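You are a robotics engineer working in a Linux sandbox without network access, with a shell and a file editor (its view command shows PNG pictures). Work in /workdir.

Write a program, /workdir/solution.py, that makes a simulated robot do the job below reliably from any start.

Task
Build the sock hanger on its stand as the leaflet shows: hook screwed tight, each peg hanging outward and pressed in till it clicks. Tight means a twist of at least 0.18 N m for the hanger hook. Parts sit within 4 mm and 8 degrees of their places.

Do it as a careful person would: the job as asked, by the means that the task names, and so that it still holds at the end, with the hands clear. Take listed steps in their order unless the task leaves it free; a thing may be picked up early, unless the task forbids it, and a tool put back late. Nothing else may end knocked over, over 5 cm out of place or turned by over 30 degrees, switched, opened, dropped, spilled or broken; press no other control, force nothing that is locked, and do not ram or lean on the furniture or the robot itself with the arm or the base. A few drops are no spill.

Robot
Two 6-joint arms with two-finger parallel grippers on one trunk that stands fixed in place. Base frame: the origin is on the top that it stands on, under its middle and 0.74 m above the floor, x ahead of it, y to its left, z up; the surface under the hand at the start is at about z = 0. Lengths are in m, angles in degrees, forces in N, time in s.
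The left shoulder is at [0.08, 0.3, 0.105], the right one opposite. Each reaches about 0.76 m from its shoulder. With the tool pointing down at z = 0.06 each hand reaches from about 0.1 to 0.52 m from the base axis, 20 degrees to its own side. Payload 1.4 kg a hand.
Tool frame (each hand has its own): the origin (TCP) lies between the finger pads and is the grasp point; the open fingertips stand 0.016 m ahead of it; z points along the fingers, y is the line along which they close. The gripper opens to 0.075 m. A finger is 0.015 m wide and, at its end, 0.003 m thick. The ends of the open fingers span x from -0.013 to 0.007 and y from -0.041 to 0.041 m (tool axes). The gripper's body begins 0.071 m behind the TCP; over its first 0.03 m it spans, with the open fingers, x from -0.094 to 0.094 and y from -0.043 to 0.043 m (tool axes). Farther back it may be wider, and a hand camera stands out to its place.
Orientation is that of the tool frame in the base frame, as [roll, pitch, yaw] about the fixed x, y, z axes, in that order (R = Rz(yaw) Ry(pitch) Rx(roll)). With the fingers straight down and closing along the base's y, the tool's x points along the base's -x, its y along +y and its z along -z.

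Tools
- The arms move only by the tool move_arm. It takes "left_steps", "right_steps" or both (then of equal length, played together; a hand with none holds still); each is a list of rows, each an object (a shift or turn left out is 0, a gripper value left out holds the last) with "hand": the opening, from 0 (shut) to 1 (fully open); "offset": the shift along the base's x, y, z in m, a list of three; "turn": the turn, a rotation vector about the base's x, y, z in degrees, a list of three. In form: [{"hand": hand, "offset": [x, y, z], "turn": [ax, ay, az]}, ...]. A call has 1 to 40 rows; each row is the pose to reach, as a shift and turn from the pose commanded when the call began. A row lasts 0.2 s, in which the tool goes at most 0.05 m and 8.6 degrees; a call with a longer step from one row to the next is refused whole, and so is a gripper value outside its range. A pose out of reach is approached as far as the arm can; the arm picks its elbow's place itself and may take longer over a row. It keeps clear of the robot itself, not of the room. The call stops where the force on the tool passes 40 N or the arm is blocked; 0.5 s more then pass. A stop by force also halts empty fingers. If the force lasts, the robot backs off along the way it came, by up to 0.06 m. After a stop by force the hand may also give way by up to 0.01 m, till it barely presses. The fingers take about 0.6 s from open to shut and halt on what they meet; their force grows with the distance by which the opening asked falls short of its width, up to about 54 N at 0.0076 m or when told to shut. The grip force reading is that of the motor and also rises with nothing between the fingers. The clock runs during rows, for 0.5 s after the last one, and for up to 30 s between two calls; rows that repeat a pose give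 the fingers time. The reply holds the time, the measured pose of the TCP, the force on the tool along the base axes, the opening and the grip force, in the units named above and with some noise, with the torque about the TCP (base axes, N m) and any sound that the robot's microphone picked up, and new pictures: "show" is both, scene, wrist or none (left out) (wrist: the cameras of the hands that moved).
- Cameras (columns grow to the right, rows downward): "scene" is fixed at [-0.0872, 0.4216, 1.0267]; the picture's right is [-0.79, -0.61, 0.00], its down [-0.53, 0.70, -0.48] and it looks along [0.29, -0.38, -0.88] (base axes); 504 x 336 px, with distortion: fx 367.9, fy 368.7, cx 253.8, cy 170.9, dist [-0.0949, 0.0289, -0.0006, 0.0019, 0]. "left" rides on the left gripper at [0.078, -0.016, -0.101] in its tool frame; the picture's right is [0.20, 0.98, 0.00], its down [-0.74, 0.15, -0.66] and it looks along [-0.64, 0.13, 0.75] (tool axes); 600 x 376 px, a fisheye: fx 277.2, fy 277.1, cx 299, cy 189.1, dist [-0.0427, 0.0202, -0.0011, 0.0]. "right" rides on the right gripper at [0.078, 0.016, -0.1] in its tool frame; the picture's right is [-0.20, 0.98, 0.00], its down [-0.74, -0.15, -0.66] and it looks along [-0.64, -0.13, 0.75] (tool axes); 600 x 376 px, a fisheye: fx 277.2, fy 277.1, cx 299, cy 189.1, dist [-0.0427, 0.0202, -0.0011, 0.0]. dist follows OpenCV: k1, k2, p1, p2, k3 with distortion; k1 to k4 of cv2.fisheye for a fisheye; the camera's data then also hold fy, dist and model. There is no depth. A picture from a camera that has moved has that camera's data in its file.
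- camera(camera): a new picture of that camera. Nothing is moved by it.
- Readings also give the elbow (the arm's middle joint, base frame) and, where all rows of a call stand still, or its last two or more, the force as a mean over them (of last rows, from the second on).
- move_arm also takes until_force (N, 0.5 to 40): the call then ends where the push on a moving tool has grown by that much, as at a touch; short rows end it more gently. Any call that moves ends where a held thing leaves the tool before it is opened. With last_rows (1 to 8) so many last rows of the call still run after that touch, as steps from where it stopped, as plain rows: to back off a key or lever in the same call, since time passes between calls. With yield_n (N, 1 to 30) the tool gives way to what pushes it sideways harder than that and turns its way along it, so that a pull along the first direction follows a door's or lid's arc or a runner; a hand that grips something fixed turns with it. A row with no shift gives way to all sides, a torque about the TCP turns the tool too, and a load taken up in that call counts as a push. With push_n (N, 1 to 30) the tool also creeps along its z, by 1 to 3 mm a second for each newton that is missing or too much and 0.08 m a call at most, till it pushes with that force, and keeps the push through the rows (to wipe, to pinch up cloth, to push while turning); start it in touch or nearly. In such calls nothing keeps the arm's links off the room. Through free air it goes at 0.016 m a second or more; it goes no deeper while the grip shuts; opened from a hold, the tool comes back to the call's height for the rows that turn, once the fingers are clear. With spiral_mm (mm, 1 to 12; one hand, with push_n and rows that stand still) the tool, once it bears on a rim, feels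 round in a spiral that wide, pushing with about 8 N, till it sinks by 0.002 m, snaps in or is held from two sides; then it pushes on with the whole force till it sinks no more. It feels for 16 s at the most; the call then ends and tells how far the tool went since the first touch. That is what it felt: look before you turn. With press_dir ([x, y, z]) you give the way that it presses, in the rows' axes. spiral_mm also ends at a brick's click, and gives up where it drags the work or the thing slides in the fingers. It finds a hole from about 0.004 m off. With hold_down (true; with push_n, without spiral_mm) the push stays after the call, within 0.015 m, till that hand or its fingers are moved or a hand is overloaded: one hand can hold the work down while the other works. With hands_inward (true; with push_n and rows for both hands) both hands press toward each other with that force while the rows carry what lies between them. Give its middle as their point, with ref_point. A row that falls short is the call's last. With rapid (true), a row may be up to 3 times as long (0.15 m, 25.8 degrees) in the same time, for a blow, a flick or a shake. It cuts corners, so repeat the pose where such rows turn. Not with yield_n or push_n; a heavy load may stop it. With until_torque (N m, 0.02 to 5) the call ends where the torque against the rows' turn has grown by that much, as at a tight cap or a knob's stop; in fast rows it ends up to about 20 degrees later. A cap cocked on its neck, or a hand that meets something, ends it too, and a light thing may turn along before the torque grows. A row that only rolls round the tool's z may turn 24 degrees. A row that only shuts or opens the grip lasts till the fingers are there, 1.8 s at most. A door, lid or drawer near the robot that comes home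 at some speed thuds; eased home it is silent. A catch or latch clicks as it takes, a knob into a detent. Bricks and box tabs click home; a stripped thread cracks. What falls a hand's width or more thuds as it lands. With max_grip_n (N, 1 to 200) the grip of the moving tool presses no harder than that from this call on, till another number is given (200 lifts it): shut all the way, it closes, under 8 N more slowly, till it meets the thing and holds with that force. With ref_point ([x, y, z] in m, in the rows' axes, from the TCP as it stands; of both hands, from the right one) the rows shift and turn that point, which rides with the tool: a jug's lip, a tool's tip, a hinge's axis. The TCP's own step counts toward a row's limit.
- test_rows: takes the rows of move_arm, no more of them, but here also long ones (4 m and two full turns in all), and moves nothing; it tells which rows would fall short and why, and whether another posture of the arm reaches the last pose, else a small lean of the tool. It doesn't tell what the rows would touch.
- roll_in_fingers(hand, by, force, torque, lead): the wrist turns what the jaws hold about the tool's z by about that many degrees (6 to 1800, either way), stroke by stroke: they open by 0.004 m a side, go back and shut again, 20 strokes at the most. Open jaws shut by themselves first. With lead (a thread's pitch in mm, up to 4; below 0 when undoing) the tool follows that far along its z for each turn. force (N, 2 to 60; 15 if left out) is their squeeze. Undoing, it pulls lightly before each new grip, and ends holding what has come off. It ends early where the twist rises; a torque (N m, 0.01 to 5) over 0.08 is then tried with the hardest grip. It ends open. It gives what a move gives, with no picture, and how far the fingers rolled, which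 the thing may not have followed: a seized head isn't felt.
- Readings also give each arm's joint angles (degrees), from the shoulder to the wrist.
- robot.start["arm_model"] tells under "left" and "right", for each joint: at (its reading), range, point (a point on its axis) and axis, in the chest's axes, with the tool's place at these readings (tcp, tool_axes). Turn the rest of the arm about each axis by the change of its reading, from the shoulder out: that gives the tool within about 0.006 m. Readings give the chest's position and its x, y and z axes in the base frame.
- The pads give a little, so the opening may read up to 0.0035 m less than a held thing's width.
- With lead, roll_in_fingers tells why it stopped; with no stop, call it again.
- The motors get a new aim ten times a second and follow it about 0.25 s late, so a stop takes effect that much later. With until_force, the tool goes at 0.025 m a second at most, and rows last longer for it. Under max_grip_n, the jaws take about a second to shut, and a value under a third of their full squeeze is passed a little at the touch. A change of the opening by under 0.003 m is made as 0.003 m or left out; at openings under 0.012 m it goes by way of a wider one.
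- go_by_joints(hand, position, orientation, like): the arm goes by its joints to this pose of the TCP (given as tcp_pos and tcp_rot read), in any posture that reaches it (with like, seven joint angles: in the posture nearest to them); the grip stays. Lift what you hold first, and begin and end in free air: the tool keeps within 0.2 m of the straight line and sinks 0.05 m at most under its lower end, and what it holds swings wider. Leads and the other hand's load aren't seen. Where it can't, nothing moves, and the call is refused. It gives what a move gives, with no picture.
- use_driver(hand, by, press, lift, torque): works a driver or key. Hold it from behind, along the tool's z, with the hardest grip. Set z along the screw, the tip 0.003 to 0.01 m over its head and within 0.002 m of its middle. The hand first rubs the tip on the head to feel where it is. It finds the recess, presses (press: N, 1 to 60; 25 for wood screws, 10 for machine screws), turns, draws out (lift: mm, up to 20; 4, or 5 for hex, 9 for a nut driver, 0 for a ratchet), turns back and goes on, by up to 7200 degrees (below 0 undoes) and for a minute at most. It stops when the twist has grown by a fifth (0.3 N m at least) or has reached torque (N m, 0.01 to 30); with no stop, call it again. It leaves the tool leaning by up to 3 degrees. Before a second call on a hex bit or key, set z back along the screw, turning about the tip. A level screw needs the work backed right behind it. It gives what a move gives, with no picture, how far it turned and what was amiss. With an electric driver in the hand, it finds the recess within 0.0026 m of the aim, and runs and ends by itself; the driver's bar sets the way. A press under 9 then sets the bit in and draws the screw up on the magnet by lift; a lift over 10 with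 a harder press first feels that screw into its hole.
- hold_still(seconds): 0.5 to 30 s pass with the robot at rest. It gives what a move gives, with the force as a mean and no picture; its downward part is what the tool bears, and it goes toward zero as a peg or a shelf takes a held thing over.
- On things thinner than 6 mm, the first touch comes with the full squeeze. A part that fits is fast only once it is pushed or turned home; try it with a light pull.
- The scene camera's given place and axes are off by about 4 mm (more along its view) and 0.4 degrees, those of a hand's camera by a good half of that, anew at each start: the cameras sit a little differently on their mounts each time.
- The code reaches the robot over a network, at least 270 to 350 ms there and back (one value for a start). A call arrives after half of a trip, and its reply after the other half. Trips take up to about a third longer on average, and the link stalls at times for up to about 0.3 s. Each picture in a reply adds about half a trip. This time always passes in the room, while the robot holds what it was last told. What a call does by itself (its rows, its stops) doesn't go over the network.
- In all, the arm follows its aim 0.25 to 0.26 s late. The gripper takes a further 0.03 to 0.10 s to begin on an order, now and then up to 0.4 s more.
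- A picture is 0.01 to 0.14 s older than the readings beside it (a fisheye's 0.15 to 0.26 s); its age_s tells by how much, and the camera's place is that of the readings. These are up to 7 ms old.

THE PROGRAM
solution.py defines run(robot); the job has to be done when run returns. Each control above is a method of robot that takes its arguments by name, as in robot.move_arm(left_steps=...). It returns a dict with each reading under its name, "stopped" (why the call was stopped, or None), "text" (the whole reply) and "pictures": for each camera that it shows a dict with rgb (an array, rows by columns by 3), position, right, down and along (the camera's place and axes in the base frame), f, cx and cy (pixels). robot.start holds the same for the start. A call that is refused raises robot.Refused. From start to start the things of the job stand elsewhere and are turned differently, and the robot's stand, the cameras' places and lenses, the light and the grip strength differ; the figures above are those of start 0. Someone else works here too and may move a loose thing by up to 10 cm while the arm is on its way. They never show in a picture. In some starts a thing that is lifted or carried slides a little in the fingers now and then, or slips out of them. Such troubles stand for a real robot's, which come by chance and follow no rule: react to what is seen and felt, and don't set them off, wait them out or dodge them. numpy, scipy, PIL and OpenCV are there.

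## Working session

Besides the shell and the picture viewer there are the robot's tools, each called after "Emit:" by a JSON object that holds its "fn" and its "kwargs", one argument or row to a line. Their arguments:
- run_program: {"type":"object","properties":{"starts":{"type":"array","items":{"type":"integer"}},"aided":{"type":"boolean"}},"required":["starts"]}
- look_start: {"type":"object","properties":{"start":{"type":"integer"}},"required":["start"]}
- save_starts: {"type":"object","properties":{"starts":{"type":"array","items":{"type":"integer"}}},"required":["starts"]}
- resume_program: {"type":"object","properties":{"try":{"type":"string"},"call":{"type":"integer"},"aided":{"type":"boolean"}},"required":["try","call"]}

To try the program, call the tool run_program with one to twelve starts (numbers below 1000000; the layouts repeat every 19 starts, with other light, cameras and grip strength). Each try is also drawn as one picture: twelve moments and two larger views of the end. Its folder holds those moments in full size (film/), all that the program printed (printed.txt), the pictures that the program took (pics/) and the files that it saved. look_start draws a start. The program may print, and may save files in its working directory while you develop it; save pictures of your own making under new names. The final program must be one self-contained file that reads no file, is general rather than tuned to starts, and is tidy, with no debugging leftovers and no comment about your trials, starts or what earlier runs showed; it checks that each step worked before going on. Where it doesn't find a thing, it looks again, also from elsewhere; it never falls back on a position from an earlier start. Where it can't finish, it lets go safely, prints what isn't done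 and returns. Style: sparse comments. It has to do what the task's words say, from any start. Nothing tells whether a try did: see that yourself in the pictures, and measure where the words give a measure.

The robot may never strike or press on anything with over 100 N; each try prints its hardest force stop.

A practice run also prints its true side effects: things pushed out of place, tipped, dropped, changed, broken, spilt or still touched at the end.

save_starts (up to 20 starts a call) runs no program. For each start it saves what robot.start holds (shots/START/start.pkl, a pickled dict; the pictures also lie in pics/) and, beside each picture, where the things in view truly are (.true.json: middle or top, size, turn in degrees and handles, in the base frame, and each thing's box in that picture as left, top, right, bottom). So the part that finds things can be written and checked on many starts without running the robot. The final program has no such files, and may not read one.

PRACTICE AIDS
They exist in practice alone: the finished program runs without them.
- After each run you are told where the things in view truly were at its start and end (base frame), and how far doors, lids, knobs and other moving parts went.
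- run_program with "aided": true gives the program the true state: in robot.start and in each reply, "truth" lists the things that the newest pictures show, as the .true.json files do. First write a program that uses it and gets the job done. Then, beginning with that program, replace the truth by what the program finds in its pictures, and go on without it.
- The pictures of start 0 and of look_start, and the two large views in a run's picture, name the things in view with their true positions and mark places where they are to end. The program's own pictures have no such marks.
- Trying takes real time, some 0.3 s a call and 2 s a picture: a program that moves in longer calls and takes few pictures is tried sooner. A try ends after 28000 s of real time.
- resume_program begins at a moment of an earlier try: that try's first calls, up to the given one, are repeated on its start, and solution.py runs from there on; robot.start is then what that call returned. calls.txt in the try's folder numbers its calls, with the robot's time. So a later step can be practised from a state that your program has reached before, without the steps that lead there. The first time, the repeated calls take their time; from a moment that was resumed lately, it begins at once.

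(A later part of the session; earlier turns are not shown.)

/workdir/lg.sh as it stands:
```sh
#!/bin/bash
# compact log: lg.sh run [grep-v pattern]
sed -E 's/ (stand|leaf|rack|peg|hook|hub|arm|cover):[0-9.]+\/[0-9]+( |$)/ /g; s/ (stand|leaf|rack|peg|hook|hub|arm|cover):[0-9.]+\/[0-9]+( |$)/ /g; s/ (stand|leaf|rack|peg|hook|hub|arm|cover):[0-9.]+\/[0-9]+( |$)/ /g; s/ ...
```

```bash
cd /workdir && cat src/n_fasten.py && cat mock.py
```

```text
# ---------------------------------------------------------------- screwing the hook on, pressing the pegs in

QUARTER = math.pi / 2
WRENCH = [hook_grasp(quarter, 50) for quarter in range(4)]
PITCH = 0.0015
TIGHT = 0.42  # N m as read: the 0.18 asked for, the joints' friction and a margin
PUSHES = [Grasp((0, 0, 0), heading, tilt, 0, lean_cost(tilt, 15), 0,
                shift(*(rot(UP * heading * DEG) @ (0.006 * math.cos(tilt * DEG) * np.sign(tilt + 1), 0, 0.0072))) @ shift(0.001, 0, 0))
          for heading in range(0, 360, 30) for tilt in range(-10, 71, 10)]
HOLDS = [Grasp(rot(UP * (heading + side) * DEG) @ (-27, 0, 3.8), heading, tilt, 0, lean_cost(tilt, 50) + abs(side) / 100, 0)
         for heading in range(0, 360, 15) for side in (0, 50, -50) for tilt in range(30, 81, 10)] + [
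         Grasp(rot(UP * way * DEG) @ (-72, 0, -0.4), way + side, tilt, 0, 4 + lean_cost(tilt, 50) + abs(side) / 200, 0)
         for way in range(0, 360, 45) for side in range(-90, 91, 15) for tilt in range(40, 71, 10)]


def upright(T):
    return flat(*T[:3, 3], yaw_of(T))


class Fastener(Builder):
    def __init__(self, robot):
        super().__init__(robot)
        self.tightness = 0.0

    def swing(self, hand):
        """How far to either side of its bearing a hand can swing round the hook."""
        hook = self.filled[HOOKS, 0]
        around = obstacles(self.world, hand, [hook], True)
        for half in range(0, 56, 4):
            for side in (1, -1):
                T = flat(*hook.T[:3, 3], self.bearing(hand) + side * half * DEG) @ WRENCH[0].T
                if hand.room(T) < 3 * DEG or around.gap(hand.shapes(T, STROKE)) < 0.008:
                    return (half - 4) * DEG
        return 52 * DEG

    @contextlib.contextmanager
    def wrench_hand(self):
        """The hand that gets farthest round the hook; it lets go and rises whatever happens."""
        hand = max(self.hands, key=lambda h: (self.swing(h), h is self.busy))
        self.use(hand)
        try:
            yield hand
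        finally:
            hand.relax()
            hand.grip(STROKE)
            self.rise(hand, 0.02)

    def straddle(self, hand, high, near, check):
        """Puts the open fingers round the hook's ring, heading at most a quarter turn short of high."""
        hook = self.filled[HOOKS, 0]
        for _ in range(3):
            heading = high - (high - yaw_of(hook.T)) % QUARTER
            grasp = WRENCH[round((heading - yaw_of(hook.T)) / QUARTER) % 4]
            T, centre = upright(hook.T) @ grasp.T, hook.T[:3, 3]
            if near:
                turn = wrap(heading - heading_of(hand.T))
                reply = hand.sweep(swung(T, centre, -turn), centre, turn, opening=STROKE, picture=check)
            else:
                reply = self.travel(hand, T, STROKE, check)
            if not check:
                return T, grasp
            self.locate(hand, hook, reply, doubt(1, 1, 1, 1.5, 1.5, 2 if near else 4))
            T, near = upright(hook.T) @ grasp.T, True
            if abs(wrap(heading_of(T) - heading)) < 12 * DEG:
                hand.settle(T, (1.2, 1.2, 3), tries=2)
                return T, grasp
        raise Trouble("it can't be seen how the hook is turned")

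    def tighten(self, hand, T, grasp, low):
        """Turns on in small steps with the hardest grip. Tells whether the hook took the twist."""
        centre, firm = self.filled[HOOKS, 0].T[:3, 3], 0
        angle = wrap(heading_of(hand.T) - heading_of(T))
        while firm < 2 and angle > wrap(low - heading_of(T)) and hand.holds(grasp):
            hand.sweep(swung(T, centre, angle), centre, -6 * DEG, opening=0.0)
            angle, firm = angle - 6 * DEG, firm + 1 if hand.torque[2] > TIGHT else 0
        self.tightness = hand.torque[2]
        hand.relax()
        hand.grip(STROKE)
        return firm == 2

    def screw(self):
        """Quarter turns, gripping the ring by its faces and by its rim in turn."""
        hook = self.filled[HOOKS, 0]
        with self.wrench_hand() as hand:
            high = self.bearing(hand) + self.swing(hand)
            low, smooth = high - 100 * DEG, True
            for stroke in range(45):
                T, grasp = self.straddle(hand, high, stroke > 0, not smooth or stroke % 3 == 0)
                before = heading_of(hand.T)
                reply = hand.sweep(T, hook.T[:3, 3], wrap(low - heading_of(T)), opening=grasp.width - 0.004, until_torque=0.3)
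                smooth = not reply["stopped"] and hand.torque[2] < 0.3 and hand.holds(grasp)
                tight = not smooth and self.tighten(hand, T, grasp, low)
                turned = wrap(heading_of(hand.T) - before)
                hook.T = flat(*hook.T[:2, 3], hook.T[2, 3] + PITCH * turned / (2 * math.pi), yaw_of(hook.T) + turned)
                if tight:
                    self.locate(hand, hook, None, doubt(1, 1, 1.5, 1.5, 1.5, 4))
                    if hook.T[2, 3] > self.place(HOOKS, 0)[2, 3] + 0.003:
                        raise Trouble("the hook is stiff before it is down")
                    hook.fast = True
                    return
        raise Trouble("the hook does not get tight")

    def skew(self):
        """How far the hanger has turned in the play that it has in the stand."""
        heads = [apply(inv(self.world.stand.T) @ arm.T, (0.0905, 0, 0)) for arm in self.world.of(ARMS)]
        return float(np.mean([wrap(math.atan2(y, x), 45 * DEG) for x, y, _ in heads]))

    def straighten(self):
        """Turns the hanger, by its hook, to the middle of that play."""
        if abs(self.skew()) < 1.0 * DEG:
            return
        with self.wrench_hand() as hand:
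            T, grasp = self.straddle(hand, self.bearing(hand) + 45 * DEG, False, True)
            centre, angle = self.filled[HOOKS, 0].T[:3, 3], 0.0
            self.look(hand, hand.grip(grasp.width - 0.003, picture=True))
            for _ in range(4):
                if abs(self.skew()) > 0.6 * DEG and abs(hand.torque[2]) < 0.2:
                    angle -= np.clip(self.skew(), -2 * DEG, 2 * DEG)
                    self.look(hand, hand.go(swung(T, centre, angle), touching=True, picture=True))

    def pushes(self, hand, slot):
        """The ways for a hand to press a peg: cost, grasp, and the shapes and balls of the arm as it does."""
        peg, around, ways = self.filled[PEGS, slot], obstacles(self.world), []
        for grasp in PUSHES:
            T = raised(upright(peg.T) @ grasp.T, 0.003)
            cost = strain(hand, T, 0.0, around, 0.015)
            if cost is None:
                continue
            q = hand.posture(T)
            deep = hand.loaded(q, 26.0)
            if hand.chain.room(deep) > DEG:
                again = sum(1 + (g.name[1] == grasp.name[1]) for h, g in peg.tried if h is hand)
                cost += grasp.cost + 0.3 * abs(q[5]) + (hand.give(q, 26.0) / 0.085) ** 2 + (5 * (deep - q)[4]) ** 2 + again
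                ways.append((cost, grasp, hand.shapes(T, 0.0), np.vstack([hand.balls(raised(T, 0.015)), hand.chain.balls(deep)])))
        return sorted(ways, key=lambda w: w[0])[:24]

    def plan_pressing(self, slots):
        """The hand to press, the pose in which the other holds the hanger down, and a grasp for each slot it is to do."""
        ways = {(hand, slot): self.pushes(hand, slot) for hand in self.hands for slot in slots}
        plans, least = [], dict.fromkeys(slots, math.inf)
        for hand in self.hands:
            holder = hand.mate
            around, holds = obstacles(self.world), []
            for grasp in HOLDS if any(ways[hand, slot] for slot in slots) else ():
                T = self.place(COVERS, 0) @ grasp.T
                cost = strain(holder, raised(T, 0.003), 0.0, around, 0.02)
                if cost is not None:
                    holds.append((cost + grasp.cost, T))
            for cost, T in sorted(holds, key=lambda h: h[0]):
                body, balls, chosen = Obstacles(holder.shapes(T, 0.0)), holder.balls(T), {}
                for slot in [slot for slot in slots if apply(inv(self.place(ARMS, slot)) @ T, TIP)[0] < 0.004]:
                    gaps, liked = [apart(way[3], balls) for way in ways[hand, slot]], 0.04 + 0.02 * len(self.filled[PEGS, slot].tried)
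                    near = [(way[0] + cost / 2 + 5 * max(0, 1 - gap / liked), *way[1:])
                            for way, gap in zip(ways[hand, slot], gaps) if gap > 0.01]
                    for way in sorted(near, key=lambda w: w[0]):
                        if body.gap(way[2], 0.031, 0.03) > 0.03:
                            chosen[slot], least[slot] = way, min(least[slot], way[0])
                            break
                plans.append((hand, T, chosen))
        best = -math.inf, None
        for hand, T, chosen in plans:
            good = {slot: way for slot, way in chosen.items() if way[0] < least[slot] + 1.5}
            worth = sum(4 + least[slot] - way[0] for slot, way in good.items())
            if good and worth > best[0]:
                best = worth, (hand, T, {slot: way[1] for slot, way in good.items()})
        if best[1] is None:
            raise Trouble("no way to press the last pegs")
        return best[1]

    def hold_down(self, hand, T):
        local = inv(self.place(COVERS, 0)) @ T
        self.look(hand, self.travel(hand, self.above(hand, T, 0.02), 0.0, picture=True))
        T = self.place(COVERS, 0) @ local
        hand.go(raised(T, 0.005))
        hand.settle(raised(T, 0.004), (3, 3, 3), TIP, 2)
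        if not hand.bear(T, 7.0):
            raise Trouble("the hanger can't be held down")

    def press(self, hand, slot, grasp):
        """Pushes on a peg's block with the shut fingers till it snaps in, or has twice borne far more than that takes."""
        peg = self.filled[PEGS, slot]

        def tool():
            place = self.place(PEGS, slot)
            return flat(*place[:2, 3], max(peg.T[2, 3], place[2, 3] + 0.002), yaw_of(place)) @ grasp.T

        peg.tried.append((hand, grasp))
        self.locate(hand, peg, self.travel(hand, self.above(hand, tool(), 0.018), 0.0, picture=True), SEATED)
        if not self.is_home(peg, slot):
            raise Lost(peg, "does not sit right")
        hand.go(raised(tool(), 0.005))
        hand.settle(raised(tool(), 0.004), (1, 1, 3), apply(inv(grasp.T), (0, 0, 0.0072)), 2)
        snaps = hand.snaps
        try:
            borne = hand.bear(tool(), 32.0) and hand.force[2] > 26.0
        finally:
            peg.fast = hand.snaps > snaps
            hand.relax()
            reply = self.rise(hand, 0.02, 0.01, True)
        peg.fast, peg.borne = peg.fast or (borne and peg.borne), borne
        self.look(hand, reply)

    def press_pegs(self):
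        """One hand holds the hanger down, or it would tip; the other presses the pegs that it gets at."""
        hand, hold, grasps = self.plan_pressing([slot for slot in range(PEGS.count) if not self.filled[PEGS, slot].fast])
        holder = hand.mate
        self.use(holder)
        try:
            self.hold_down(holder, hold)
            for slot in sorted(grasps, key=lambda slot: wrap(yaw_of(self.place(PEGS, slot)) - heading_of(hold))):
                self.press(hand, slot, grasps[slot])
        finally:
            holder.relax()
            self.rise(holder, 0.025, 0.01)
        self.use(holder)
        if not all(self.filled[PEGS, slot].fast for slot in grasps):
            raise Trouble("a peg did not click")
# kinematic stand-in for the robot, to catch Python errors and planning dead ends
from sim import *
exec(open('/workdir/src/z_dev.py').read()); Skills.look=_look
_save=save; save=lambda *a:None
exec(open('/workdir/exp/e6.py').read())
class Mock:
    class Refused(Exception): pass
    def __init__(s,k):
        s.start=shot(k); s.job=None; s.state=dict(s.start); s.cmd={}; s.turned=0; s.rows=0; s.calls=0; s.floor={}
    def camera(s,camera): return s.state
    def move_arm(s,show=None,until_torque=None,until_force=None,**kw):
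        (key,rows),=kw.items(); name=key[:-6]; hand=s.job.hands[name=='right']; assert 0<len(rows)<=40
        T0=s.cmd.get(name,hand.sent); prev=T0; st=dict(s.state); st['stopped']=None; st['text']='time'; s.rows+=len(rows)+2.5; s.calls+=1
        if until_torque and s.turned>=5: rows=rows[:2]; st['stopped']='torque'
        for r in rows:
            T=pose(T0[:3,3]+r['offset'],rot(np.array(r['turn'])*DEG)@T0[:3,:3]); d=between(prev,T)
            if norm(d[:3])>0.05 or norm(d[3:])>8.6*DEG: raise s.Refused('step %s'%six(d))
            prev=T
        s.cmd[name]=T; F=0
        if BEAR[0] is not None:
            F=s.load=s.load+4; T=hand.reach(BEAR[0])[0]
            if F>19: st['text']='heard: snap'
        else: s.load=-4
        if hand.thing and SEAT[0] is not None:
            P=T@hand.thing.T; G=SEAT[0](); low=G[2,3]+hand.thing.kind.proud*.8
            if P[2,3]<low and norm((P-G)[:2,3])<.006: T=raised(T,low-P[2,3])
        q=hand.chain.solve(T); assert q is not None
        if hand.chain.room(q)<0: log('OUT OF RANGE',name,np.round(q/DEG))
        J=np.array(st[name+'_joint angles'],float); J[hand.chain.use]=q/DEG; st[name+'_joint angles']=J
        st[name+'_tcp_pos']=T[:3,3]; st[name+'_tcp_rot']=Rotation.from_matrix(T[:3,:3]).as_euler('xyz',degrees=True); st[name+'_force']=[0,0,F]
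        if 'hand' in rows[-1]: st[name+'_grip_width']=max(rows[-1]['hand']*STROKE,WIDTH[0])
        s.turned+=until_torque is not None
        st[name+'_torque']=[0,0,0.5 if s.turned>5 and s.job.filled[HOOKS,0].fast==False else 0]
        s.state=st; return st
WIDTH=[0]; SEAT=[None]
wrap_method(Builder,'seat',before=lambda s,h,p: SEAT.__setitem__(0,p))
_pick=Skills.pick
def pick(s,hand,thing,grasp): WIDTH[0]=grasp.width-0.001; _pick(s,hand,thing,grasp)
Skills.pick=pick
wrap_method(Hand,'let_go',lambda s,r: WIDTH.__setitem__(0,0))
def look(s,hand,reply=None,focus=None,spread=None):
    if not focus: return {}
    if focus.kind is HOOKS and focus.built and s.robot.r.turned>5: focus.T[2,3]=s.place(HOOKS,0)[2,3]
    b=focus.body(SEATED); b.score,b.seen=1,100
    return {focus:b}
Skills.look=look
def fresh(k,upto=None):
    j0=setup(k,upto); m=Mock(k); job=Job(Proxy(m)); m.job=job; w=job.world
    w.__dict__.update({a:b for a,b in j0.world.__dict__.items() if a!='hands'})
    for t in w.things: t.sure=1; t.cov=SEATED
    for h in job.hands: job.park(h)
    job.ready=True
    return job,m
if __name__=='__main__':
  for k in map(int,sys.argv[1:]):
    job,m=fresh(k); t0=time.time(); job.make_room()
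    _skew=Fastener.skew
    job.skew=lambda: (_skew(job),2*DEG)[1]
    job.work(); job.leave(); print('RESULT',k,[t[0] for t in job.to_do()],m.calls,'calls',m.rows*0.2,'s',round(time.time()-t0))
```

```bash
cd /workdir && cat src/g_hand.py src/h_kinds.py
```

```text
# ---------------------------------------------------------------- a hand: where it truly is, and moving it

STROKE = 0.075
STIFFNESS = np.array([80.0, 80.0, 80.0, 10.0, 10.0, 10.0])  # N m per radian
SNAP = 22.0  # N, enough to make a peg snap in
TIP = np.array([0.0, 0.0, 0.015])
TRIM = np.array([3, 3, 4, 0.8, 0.8, 0.8]) * UNITS
BASE, JOINT, TOOL, SAG, LASH, LOCAL = (slice(6 * k, 6 * k + 6) for k in range(6))
LOCAL_DOUBT = doubt(0.7, 0.7, 0.7, 0.25, 0.25, 0.25)


class Trouble(Exception):
    """A step went wrong in a way that trying again may mend."""


class Lost(Trouble):
    """A part is not where it was thought to be."""

    def __init__(self, thing, why):
        super().__init__(f"the {thing.kind.name} {why}")
        self.thing = thing


class Hand:
    """The readings are some millimetres and degrees off; a Kalman filter learns that error from the pictures."""

    def __init__(self, robot, name):
        self.robot, self.name = robot, name
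        self.chain = Chain(robot.start["arm_model"][name], np.array(robot.start["chest position"]))
        self.error = np.zeros(36)
        self.cov = block_diag(doubt(8, 8, 5, 1.5, 1.5, 1.5), np.eye(6) * (1.5 * DEG) ** 2, doubt(3, 3, 3, 1, 1, 1),
                              np.diag(np.array([0.01, 0.15, 0.2, 0.7, 0.7, 0.7]) * DEG) ** 2,
                              np.eye(6) * (0.2 * DEG) ** 2, LOCAL_DOUBT)
        self.lash, self.trim, self.read, self.thing, self.snaps = np.zeros(6), np.zeros(6), None, None, 0
        self.mate = None
        self.note(robot.start)
        self.sent, self.asked, self.drift = self.read.copy(), self.opening, 0.5
        self.mount = inv(self.read) @ View(robot.start["pictures"][name]).T
        self.mount_cov = doubt(2, 2, 3, 0.2, 0.2, 0.2)

    def note(self, reply):
        def get(key):
            return np.array(reply[f"{self.name}_{key}"], float)

        read = pose(get("tcp_pos"), Rotation.from_euler("xyz", get("tcp_rot"), degrees=True).as_matrix())
        q = get("joint angles")[self.chain.use] * DEG
        if self.read is not None:
            self.lash = np.clip(self.lash + (q - self.q) / (0.3 * DEG), -1, 1)
            step = between(self.read, read)
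            keep = math.exp(-norm(step[:3]) / 0.15 - norm(step[3:]) / 0.7)
            self.error[LOCAL] *= keep
            self.cov[LOCAL] *= keep
            self.cov[:, LOCAL] *= keep
            self.cov[LOCAL, LOCAL] += (1 - keep ** 2) * LOCAL_DOUBT
        self.read, self.q, self.opening = read, q, float(get("grip_width"))
        self.force, self.torque = get("force"), get("torque")
        self.snaps += any("heard" in line and ("snap" in line or "click" in line) for line in reply["text"].splitlines())

    def corrected(self, read, q, lash=0.0):
        T, points, axes = self.chain.frames(q)
        weights = np.array([[0, 0.65, 0.65, 0, 0, 0], [0, 0, 0.5, 0.5, 0, 0], [0, 0, 0, 0, 0.7, 0.7]]) * 9.8
        load = np.zeros(6)
        for w, last in zip(weights, (1, 2, 5)):
            arm = w @ points - w.sum() * points[:last + 1]
            load[:last + 1] += axes[:last + 1, 1] * arm[:, 0] - axes[:last + 1, 0] * arm[:, 1]
        e = self.error
        bent = self.chain.tool(q + e[JOINT] + e[SAG] * load + e[LASH] * lash)
        base = nudge(pose(self.chain.base), e[BASE]) @ pose(-self.chain.base)
        return nudge(base @ bent @ inv(T) @ read, e[TOOL] + e[LOCAL]), points, axes, load

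    @property
    def T(self):
        return self.corrected(self.read, self.q, self.lash)[0]

    def reach(self, T, rounds=4):
        """The reading and the joint angles at which the tool truly is at T; None, None if too far."""
        read = T
        for _ in range(rounds):
            q = self.chain.solve(read)
            if q is None:
                return None, None
            read = T @ inv(self.corrected(read, q, self.lash if rounds > 2 else 0.0)[0]) @ read
        return read, self.chain.solve(read)

    def room(self, T):
        rough = self.chain.room(self.chain.solve(T))
        return rough if not -12 * DEG < rough < 24 * DEG else self.chain.room(self.reach(T, 1)[1])

    def eye(self):
        """The camera as a body to fit, with the doubt that the filter has about it."""
        T, points, axes, load = self.corrected(self.read, self.q, self.lash)
        back = block_diag(T[:3, :3].T, T[:3, :3].T)
        J = back @ np.vstack([np.cross(axes, T[:3, 3] - points).T, axes.T])
        base = np.block([[np.eye(3), np.cross(np.eye(3), T[:3, 3] - self.chain.base).T], [np.zeros((3, 3)), np.eye(3)]])
        self.slope = np.hstack([back @ base, J, np.eye(6), J * load, J * self.lash, np.eye(6)])
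        cov = self.slope @ self.cov @ self.slope.T + doubt(0.1, 0.1, 0.1, 0.04, 0.04, 0.04)
        return Body([], T @ self.mount, cov, pivot=inv(self.mount))

    def learn(self, eye):
        gain = self.cov @ self.slope.T @ inv(eye.cov)
        self.error = self.error + gain @ eye.off()
        self.cov = self.cov - gain @ (eye.cov - eye.left) @ gain.T

    def fingers(self, opening):
        return [(shapes[side], shift(0, side * opening / 2, 0)) for shapes in (FINGERS, FINGER_BASES) for side in (1, -1)]

    def shapes(self, T, opening):
        own = self.fingers(opening) + [(WRIST, np.eye(4)), (CAMERA_ROD, np.eye(4)), (CAMERA, self.mount)]
        return [(s, T @ L) for s, L in own]

    def posture(self, T=None):
        q = None if T is None else self.reach(T, 1)[1]
        return self.q if q is None else q

    def links(self, T=None):
        arm = [(LINK, F) for F in self.chain.links(self.posture(T))[1:3]]
        return self.shapes(self.T if T is None else T, self.opening) + arm

    def balls(self, T=None):
        return self.chain.balls(self.posture(T))

    def width(self):
        return max(self.opening, self.thing.grasp.width) if self.thing else self.opening

    def view(self, reply):
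        view = View(reply["pictures"][self.name])
        own = self.fingers(self.width()) + [(WRIST, np.eye(4))]
        view.free[view.cover([(s, inv(self.mount) @ L) for s, L in own], 3)] = 0
        return view

    def find_fingers(self, reply):
        """Learns the camera's place on the gripper from the empty fingers in a picture."""
        view = View(reply["pictures"][self.name])
        view.free[280:] = 0
        eye = Body([], self.mount, self.mount_cov)
        fingers = [Body(self.fingers(self.opening)[:2], np.eye(4), weight=0.3)]
        search(view, eye, fingers, eye, count=150, blur=4)
        if refine(view, eye, fingers, reaches=(3, 2)) > 0.4:
            self.error[TOOL] += between(eye.T @ inv(self.mount), np.eye(4))
            self.mount, self.mount_cov = eye.T, eye.left + doubt(0.2, 0.2, 0.3, 0.01, 0.01, 0.01)

    def rows(self, poses, opening=None):
        rows = []
        for T in poses:
            row = {"offset": (T[:3, 3] - self.sent[:3, 3]).tolist(),
                   "turn": (rotvec(T[:3, :3] @ self.sent[:3, :3].T) / DEG).tolist()}
            rows.append(row if opening is None else dict(row, hand=min(1.0, max(0.0, opening / STROKE))))
        return rows

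    def send(self, poses, opening=None, picture=False, **options):
        """Commands poses (as readings) and returns the reply. A stop sets both arms' commands to their readings."""
        poses = list(poses) + [poses[-1]] * (2 if picture else 0)
        for k in range(0, len(poses), 40):
            part, last = poses[k:k + 40], k + 40 >= len(poses)
            shown = {"show": "wrist"} if picture and last else {}
            try:
                reply = self.robot.move_arm(**{f"{self.name}_steps": self.rows(part, opening)}, **shown, **options)
            except self.robot.Refused as refusal:
                raise Trouble(f"a move was refused: {refusal}") from None
            self.note(reply)
            self.asked = self.asked if opening is None else opening
            self.sent = part[-1]
            if reply["stopped"]:
                self.mate.note(reply)
                self.mate.anchor()
            elif "out of reach" in reply["text"]:
                reply = dict(reply, stopped="it can't go that way")
            if reply["stopped"]:
                self.anchor()
                break
        if self.thing and self.asked == 0 and self.opening < 0.4 * self.thing.grasp.width:
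            raise Lost(self.let_go(), "slipped out of the fingers")
        return reply

    def insist(self, reply):
        if reply["stopped"]:
            raise Trouble(f"the {self.name} arm was stopped: {reply['stopped']}")

    def anchor(self):
        self.sent, self.trim, self.drift = self.read.copy(), np.zeros(6), 1.0

    def take(self, thing, grasp, T):
        thing.T, thing.taken, thing.hand, thing.grasp, thing.slot, self.thing = T, T, self, grasp, None, thing
        thing.offset = np.zeros(3)

    def holds(self, grasp):
        return abs(self.opening - grasp.width + 0.001) <= 0.003

    def let_go(self):
        thing = self.thing
        thing.T, thing.hand, self.thing = self.T @ thing.T, None, None
        return thing

    def steps(self, goal, step=0.03, turn=7 * DEG, start=None):
        start = self.sent if start is None else start
        d = between(start, goal)
        n = int(max(norm(d[:3]) / step, norm(d[3:]) / turn)) + 1
        return [blend(start, goal, (k + 1) / n) for k in range(n)]

    def command(self, T):
        """What to command for a true pose, allowing for how the arm has lately fallen short."""
        read, q = self.reach(T)
        if self.chain.room(q) < min(0.0, self.chain.room(self.q)) - 0.5 * DEG:
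            raise Trouble("a place is out of reach")
        return pose(read[:3, 3] + self.trim[:3], rot(self.trim[3:]) @ read[:3, :3])

    def go(self, T, step=0.02, touching=False, **options):
        """Straight to a true pose."""
        self.trim *= math.exp(-norm(self.miss(T)) / 0.05)
        reply = self.send(self.steps(self.command(T), step), **options)
        if not touching and not reply["stopped"]:
            short = np.r_[-self.miss(T), rotvec(T[:3, :3] @ self.T[:3, :3].T)]
            self.trim = np.clip(self.trim + 0.7 * short, -TRIM, TRIM)
        return reply

    def wiggle(self, T, radius, point, twist=0.0, turns=3, **options):
        """Circles round a pose, first wider and then closer again, turning to and fro about a point of the tool."""
        poses, centre, start = [], pose(apply(T, point)), self.command(T) @ inv(T)
        for s in np.arange(1, 6 * turns + 1) / (6 * turns):
            size, a = math.sin(math.pi * s ** 1.5) ** 0.7 if s < 1 else 0.0, 2 * math.pi * turns * s
            move = flat(size * radius * math.cos(a), size * radius * math.sin(a), 0, size * twist * math.sin(1.5 * a))
            poses.append(start @ centre @ move @ inv(centre) @ T)
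        return self.send(self.steps(poses[0]) + poses[1:], **options)

    def sweep(self, T, centre, angle, **options):
        """From a pose round an upright axis."""
        n = int(abs(angle) / (8.3 * DEG)) + 1
        poses = [self.sent]
        for k in range(1, n + 1):
            poses += self.steps(self.command(swung(T, centre, angle * k / n)), turn=8.5 * DEG, start=poses[-1])
        return self.send(poses, **options)

    def loaded(self, q, force):
        """The joint angles to aim at for the soft joints to push straight down with the fingertips."""
        T, points, axes = self.chain.frames(q)
        return q - force * np.cross(axes, apply(T, TIP) - points)[:, 2] / STIFFNESS

    def give(self, q, force):
        return norm(between(self.chain.tool(q), self.chain.tool(self.loaded(q, force)))[:3])

    def bear(self, T, force):
        """From a touch at T, pushes down harder step by step till something snaps in or gives way.
        Tells whether it came to the full force."""
        snaps, lead = self.snaps, np.zeros(3)
        most = 0.088 / self.give(self.q, 1.0)  # an arm that rests farther from its aim counts as blocked
        for load in sorted({load if load > SNAP else min(load, most) for load in np.linspace(0, force, round(force / 4) + 1)}):
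            read = self.command(pose(lead) @ T)
            q = self.chain.solve(read)
            if q is None or self.chain.room(self.loaded(q, load)) < 0:
                return False
            goal = self.chain.tool(self.loaded(q, load)) @ inv(self.chain.tool(q)) @ read
            self.insist(self.send(self.steps(goal, 0.006, 2 * DEG)))
            miss = self.miss(T, TIP)
            if self.snaps > snaps or norm(miss / (5.5, 5.5, 13)) > MM:
                return False
            lead = np.r_[lead[:2] - 0.6 * miss[:2], miss[2]]
        return True

    def relax(self):
        self.send(self.steps(self.read, 0.02, 4 * DEG))

    def miss(self, T, point=(0, 0, 0)):
        return apply(self.T, point) - apply(T, point)

    def settle(self, T, within, point=(0, 0, 0), tries=5):
        """Goes on correcting till a point that rides with the tool is within so many millimetres."""
        for _ in range(tries):
            if norm(self.miss(T, point) / within) < MM and norm(between(self.T, T)[3:]) < 0.9 * DEG:
                return
            self.go(T)
        if norm(self.miss(T, point)) > 0.007 or norm(between(self.T, T)[3:]) > 5 * DEG:
            raise Trouble(f"the {self.name} hand does not get to its place")

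    def grip(self, opening, **options):
        return self.send([self.sent] * 2, opening, **options)


# ---------------------------------------------------------------- kinds of part, and ways to hold them

class Grasp:
    """The tool's pose in a part's frame, from where the fingertips end (mm) and how the tool points (degrees).
    A rough grasp, from the given rest, only serves to carry the part to where it can be taken better."""

    def __init__(self, tip, heading, tilt, width, cost=0.0, spare=7, frame=np.eye(4), rest=None):
        R = aim(heading * DEG, tilt * DEG)
        low = (6 if tilt >= 0 else -6) * R[2, 0]
        self.T = frame @ pose((np.array(tip) - R @ (1, 0, 15.5) - low * UP) * MM, R)
        self.width, self.open, self.cost = width * MM, (width + 2 * spare) * MM, cost
        self.name, self.rest, self.rough = (tuple(tip), heading, tilt), rest, rest is not None

    def suits(self, rest):
        """Whether the hand stays over the table with the part resting so."""
        T = rest @ self.T
        return T[2, 2] < -0.3 and abs(T[2, 1]) < 0.45


class Kind:
    """hover: how far over its grasp a hand stops to look; lift: how far the part first goes straight up;
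    entry: how far over its place it may first catch; tip: the point of it that has to find the way in;
    proud: how far over its place it rests until it is screwed or pressed home; slack: how much higher it may stick;
    held: its doubt in the fingers; beyond: how much farther from the camera it is than it looks;
    sides: on which it may come to lie when it falls, each with a direction, a width and points to pinch it by."""

    def __init__(self, name, shape, count, hover, lift, entry, tip, grasps, period=2 * math.pi, proud=0.0, slack=0.0015,
                 held=doubt(1.5, 0.5, 1.5, 0.6, 3, 0.8), beyond=0.0, sides=()):
        self.name, self.shape, self.count, self.period, self.held = name, shape, count, period, held
        self.proud, self.slack = proud, slack
        self.hover, self.lift, self.entry, self.tip, self.beyond = hover, lift, entry, np.array(tip), beyond
        self.rests = [pose((0, 0, -shape.box[0][2]))] + [shape.resting(side[0]) for side in sides]
        for rest, (_, across, width, points) in zip(self.rests[1:], sides):
            a, b, _ = rest[:3, :3] @ across
            for k, (x, y, z) in enumerate(apply(rest, np.reshape(points, (-1, 3)) * MM)):
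                frame = inv(rest) @ flat(x, y, max(0.0035, z - 0.007), math.atan2(-a, b))
                grasps = grasps + [Grasp((0, 0, 0), heading, tilt, width, 3 + k + lean_cost(tilt, 10), 7, frame, rest)
                                   for heading in (0, 180) for tilt in range(-30, 61, 15)]
        self.grasps = sorted(grasps, key=lambda g: g.cost)

    def nearest_rest(self, T):
        return max(self.rests, key=lambda rest: rest[2, :3] @ T[2, :3])

    def rested(self, T, rest=None):
        """The nearest pose in which the part rests on the table."""
        rest = self.nearest_rest(T) if rest is None else rest
        turned = flat(0, 0, 0, yaw_of(T @ inv(rest))) @ rest
        return shift(*(apply(T, self.shape.middle) - apply(turned, self.shape.middle))[:2], 0) @ turned


def lean_cost(tilt, best):
    return abs(tilt - best) / 20 + max(0, -tilt) / 20


def hook_grasp(quarter, tilt, deep=8):
    """By the ring's faces for an even quarter, by its rim for an odd one."""
    x, y = rot(UP * quarter * math.pi / 2)[:2, 0] * deep
    z, width = ((68, 8), (55, 54.5))[quarter % 2]
    return Grasp((x, y, z), 90 * quarter, tilt, width, lean_cost(tilt, 40) + (8 - deep) / 3, 10.2)


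ARMS = Kind("arm", ARM, 8, 0.04, 0.022, 0.0112, (0.003, 0, 0), [
    Grasp((x, 0, 2), heading, tilt, 11.7, lean_cost(tilt, 20) + abs(x - 38) / 15 + heading / 400)
    for x in (38, 26, 52, 12, 64) for heading in (0, 180) for tilt in range(-20, 46, 10) if x < 60 or heading or tilt >= 0] + [
    Grasp((0, 0, abs(roll) / 25 - 2.8), heading, tilt, 12.5, 2 + abs(roll) / 6 + lean_cost(tilt, 10) + abs(x - 45) / 30, 6,
          pose((x * MM, 0, 0.0058), rot(((side + roll) * DEG, 0, 0))), pose(R=rot((-side * DEG, 0, 0))))
    for side in range(0, 360, 90) for x in (45, 68, 20) for heading in (0, 180) for tilt in range(-25, 51, 15)
    for roll in range(-32, 33, 8)], sides=[(down, UP, 0, []) for down in ((0, 1, 0), (0, -1, 0), UP)])
HUBS = Kind("hub", HUB, 1, 0.05, 0.025, 0.0138, (0, 0, 0), [
    Grasp((0, 0, 33.5), heading, tilt, 14.1, lean_cost(tilt, 25), 10)
    for heading in range(0, 360, 15) for tilt in range(5, 46, 10)], 45 * DEG)
COVERS = Kind("cover", COVER, 1, 0.04, 0.025, 0.030, (0, 0, 0), [
    Grasp((0, 0, 5.5), heading, tilt, 27.4, lean_cost(tilt, 25), 10)
    for heading in range(0, 360, 15) for tilt in range(5, 46, 10)], 0.0)
HOOKS = Kind("hook", HOOK, 1, 0.045, 0.02, 0.012, (0, 0, 0), [
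    hook_grasp(quarter, tilt) for quarter in range(4) for tilt in range(20, 56, 5)] + [
    hook_grasp(quarter, tilt, 3) for quarter in (1, 3) for tilt in (45, 55, 65)], proud=0.0082,
    sides=[((0, side, 0), (1, 0, 0), 25.5, [(0, 0, 8)]) for side in (1, -1)])
PEGS = Kind("peg", PEG, 8, 0.035, 0.026, 0.013, (0, 0, -0.011), [
    Grasp((x, 0, 1.5), heading, tilt, 11.7, (x - 2) / 8 + lean_cost(tilt, 25), 6)
    for x in (3, 17) for heading in (0, 180) for tilt in range(-25, 76, 10)] + [
    Grasp((0, 0, 0), heading, tilt, 19.7, 1 + lean / 7 + lean_cost(tilt, 25), 6, pose((0.021, 0, z), rot((0, -lean * DEG, 0))))
    for lean, z in ((0, 0.0085), (7, 0.0095)) for heading in (90, 270) for tilt in range(-25, 76, 10)],
    proud=0.0035, slack=0.0038, held=doubt(0.6, 0.25, 0.6, 0.3, 1.0, 0.3), beyond=0.0008,
    sides=[(down, (0, 1, 0), 11.7, [(21, 0, -20), (21, 0, -44)]) for down in ((-1, 0, -0.6), (1, 0, 0))]
    + [((0, side, 0), (1, 0, 0), 13, [(21, 0, -30), (21, 0, -46)]) for side in (1, -1)])
PEGS.rests.reverse()  # the steadiest first
KINDS = (HUBS, ARMS, COVERS, HOOKS, PEGS)
```

```bash
cd /workdir && ls runs | tail -8; cat exp/e6.py | head -120; R=$(ls runs | grep 9154); ./lg.sh $R | grep -n -E "Setback|TIGHTEN|STROKE|straddle|screw" | head -40
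```

```text
031_start6330
031_start7613
032_start4756
032_start8940
033_start6335
033_start7934
034_start5201
034_start9154
# the final program with logging
def after_home(s,r,t,slot):
    d=between(s.place(t.kind,slot),t.T)
    if norm(d[:3])<0.02: log('   HOME?',t.kind.name,slot,six(d),r)
wrap_method(Builder,'is_home',after_home)
wrap_method(Hand,'take',lambda s,r,t,g,T: log('   took',t.kind.name,six(between(g.T,inv(T))),'open',mm(s.opening)))
_fh=Skills.follow_held
def fh(s,view,eye,hand,others):
    b=hand.thing.taken; r=_fh(s,view,eye,hand,others)
    if hand.thing.taken is not b: log('   SLID',six(between(inv(b),inv(hand.thing.taken))),'%.2f'%r.score)
    return r
Skills.follow_held=fh
BEAR=[None]
_send=Hand.send
def send(s,*a,**k):
    r=_send(s,*a,**k)
    if BEAR[0] is not None: log('   bear',s.name,'miss',mm(s.miss(BEAR[0],TIP)),'rot',six(between(BEAR[0],s.T))[3:],'F',s.force)
    return r
Hand.send=send
_bear=Hand.bear
def bear(s,T,f):
    BEAR[0]=T
    try: return _bear(s,T,f)
    finally: BEAR[0]=None
Hand.bear=bear
wrap_method(Builder,'make_room',lambda s,r: log('ROOM after',brief(s.world.leaflet.T)),lambda s: log('ROOM before',brief(s.world.leaflet.T)))
wrap_method(Builder,'set_down',before=lambda s,h,spot: log('SET DOWN',h.thing.kind.name,brief(spot)))
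wrap_method(Hand,'sweep',lambda s,r,T,c,a,**k: a<0 and log('   sweep %.0f'%(a/DEG),'Mz',s.torque[2],'open',mm(s.opening),'F',s.force))
wrap_method(Fastener,'straddle',lambda s,r,*a: log('STROKE',gname(r[1]),'z',mm(s.filled[HOOKS,0].T[2,3]-s.place(HOOKS,0)[2,3])))
wrap_method(Fastener,'tighten',lambda s,r,*a: log('TIGHTEN',r))
wrap_method(Fastener,'skew',lambda s,r: log('SKEW %.2f'%(r/DEG),'Mz',s.busy.torque[2]))
wrap_method(Fastener,'plan_pressing',lambda s,r,*a: log('PRESS',r[0].name,{k:gname(g) for k,g in r[2].items()},'hold',mm(r[1][:3,3]-s.world.stand.T[:3,3]),round(heading_of(r[1])/DEG),round(180-tilt_of(r[1])/DEG)))
wrap_method(Fastener,'press',lambda s,r,h,slot,g: log('PRESSED',slot,s.filled[PEGS,slot].fast))
wrap_method(World,'add',before=lambda s,t: log('   ADD',t.kind.name,brief(t.T),'sure %.2f'%t.sure,'askew' if t.askew else ''))
wrap_method(World,'lose',before=lambda s,t: log('LOSE',t.kind.name,brief(t.T)))
STAGE=[None]
def stage(job):
    t=job.to_do(); name=t[0][0].translate({ord(c):None for c in '0123456789'}) if t else 'end'
    if name!=STAGE[0]:
        STAGE[0]=name; save(job,name)
        if job.ready and job.empty(HUBS):
            for t in job.world.fixtures()+job.world.things: log('  ',thing_name(t),mm(t.middle()),round(yaw_of(t.T)/DEG),round(t.sure,2))
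wrap_method(Job,'recover',before=stage)
def ended(job,r):
    save(job,'end'); log('stand',brief(job.world.stand.T))
    for (k,s),t in job.filled.items(): log('  ',k.name,s,brief(t.T))
wrap_method(Job,'leave',ended)
_run=run
def run(robot): _run(Proxy(robot))
239:[214] STROKE [0, 8, 55]/90/50 z 7.6
241:[216] STROKE [-8, 0, 68]/180/50 z 7.6
243:[218] STROKE [0, -8, 55]/270/50 z 7.2
246:[222] STROKE [8, 0, 68]/0/50 z 7.0
248:[224] STROKE [0, 8, 55]/90/50 z 6.7
250:[226] STROKE [-8, 0, 68]/180/50 z 6.3
253:[230] STROKE [0, -8, 55]/270/50 z 5.8
255:[232] STROKE [8, 0, 68]/0/50 z 5.5
257:[234] STROKE [0, 8, 55]/90/50 z 5.1
260:[238] STROKE [-8, 0, 68]/180/50 z 5.0
262:[240] STROKE [0, -8, 55]/270/50 z 4.7
264:[242] STROKE [8, 0, 68]/0/50 z 4.3
267:[246] STROKE [0, 8, 55]/90/50 z 4.0
269:[248] STROKE [-8, 0, 68]/180/50 z 3.6
271:[250] STROKE [0, -8, 55]/270/50 z 3.3
274:[254] STROKE [8, 0, 68]/0/50 z 2.9
276:[256] STROKE [0, 8, 55]/90/50 z 2.5
278:[258] STROKE [-8, 0, 68]/180/50 z 2.1
281:[261] STROKE [0, -8, 55]/270/50 z 2.1
283:[263] STROKE [8, 0, 68]/0/50 z 1.7
285:[265] STROKE [0, 8, 55]/90/50 z 1.4
288:[268] STROKE [-8, 0, 68]/180/50 z 1.0
290:[270] STROKE [0, -8, 55]/270/50 z 0.6
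292:[272] STROKE [8, 0, 68]/0/50 z 0.3
295:[276] STROKE [0, 8, 55]/90/50 z 0.4
299:[280] TIGHTEN False
301:Setback: the hook is not where it was.
314:Setback: the hook is not where it was.
325:Setback: the hook is not where it was.
336:Setback: the hook is not where it was.
343:Setback: no way to get the next hook to its place.
344:Setback: no way to get the next hook to its place.
345:Setback: no way to get the next hook to its place.
346:Setback: no way to get the next hook to its place.
347:Setback: no way to get the next hook to its place.
348:Setback: no way to get the next hook to its place.
349:Setback: no way to get the next hook to its place.
350:Setback: no way to get the next hook to its place.
```

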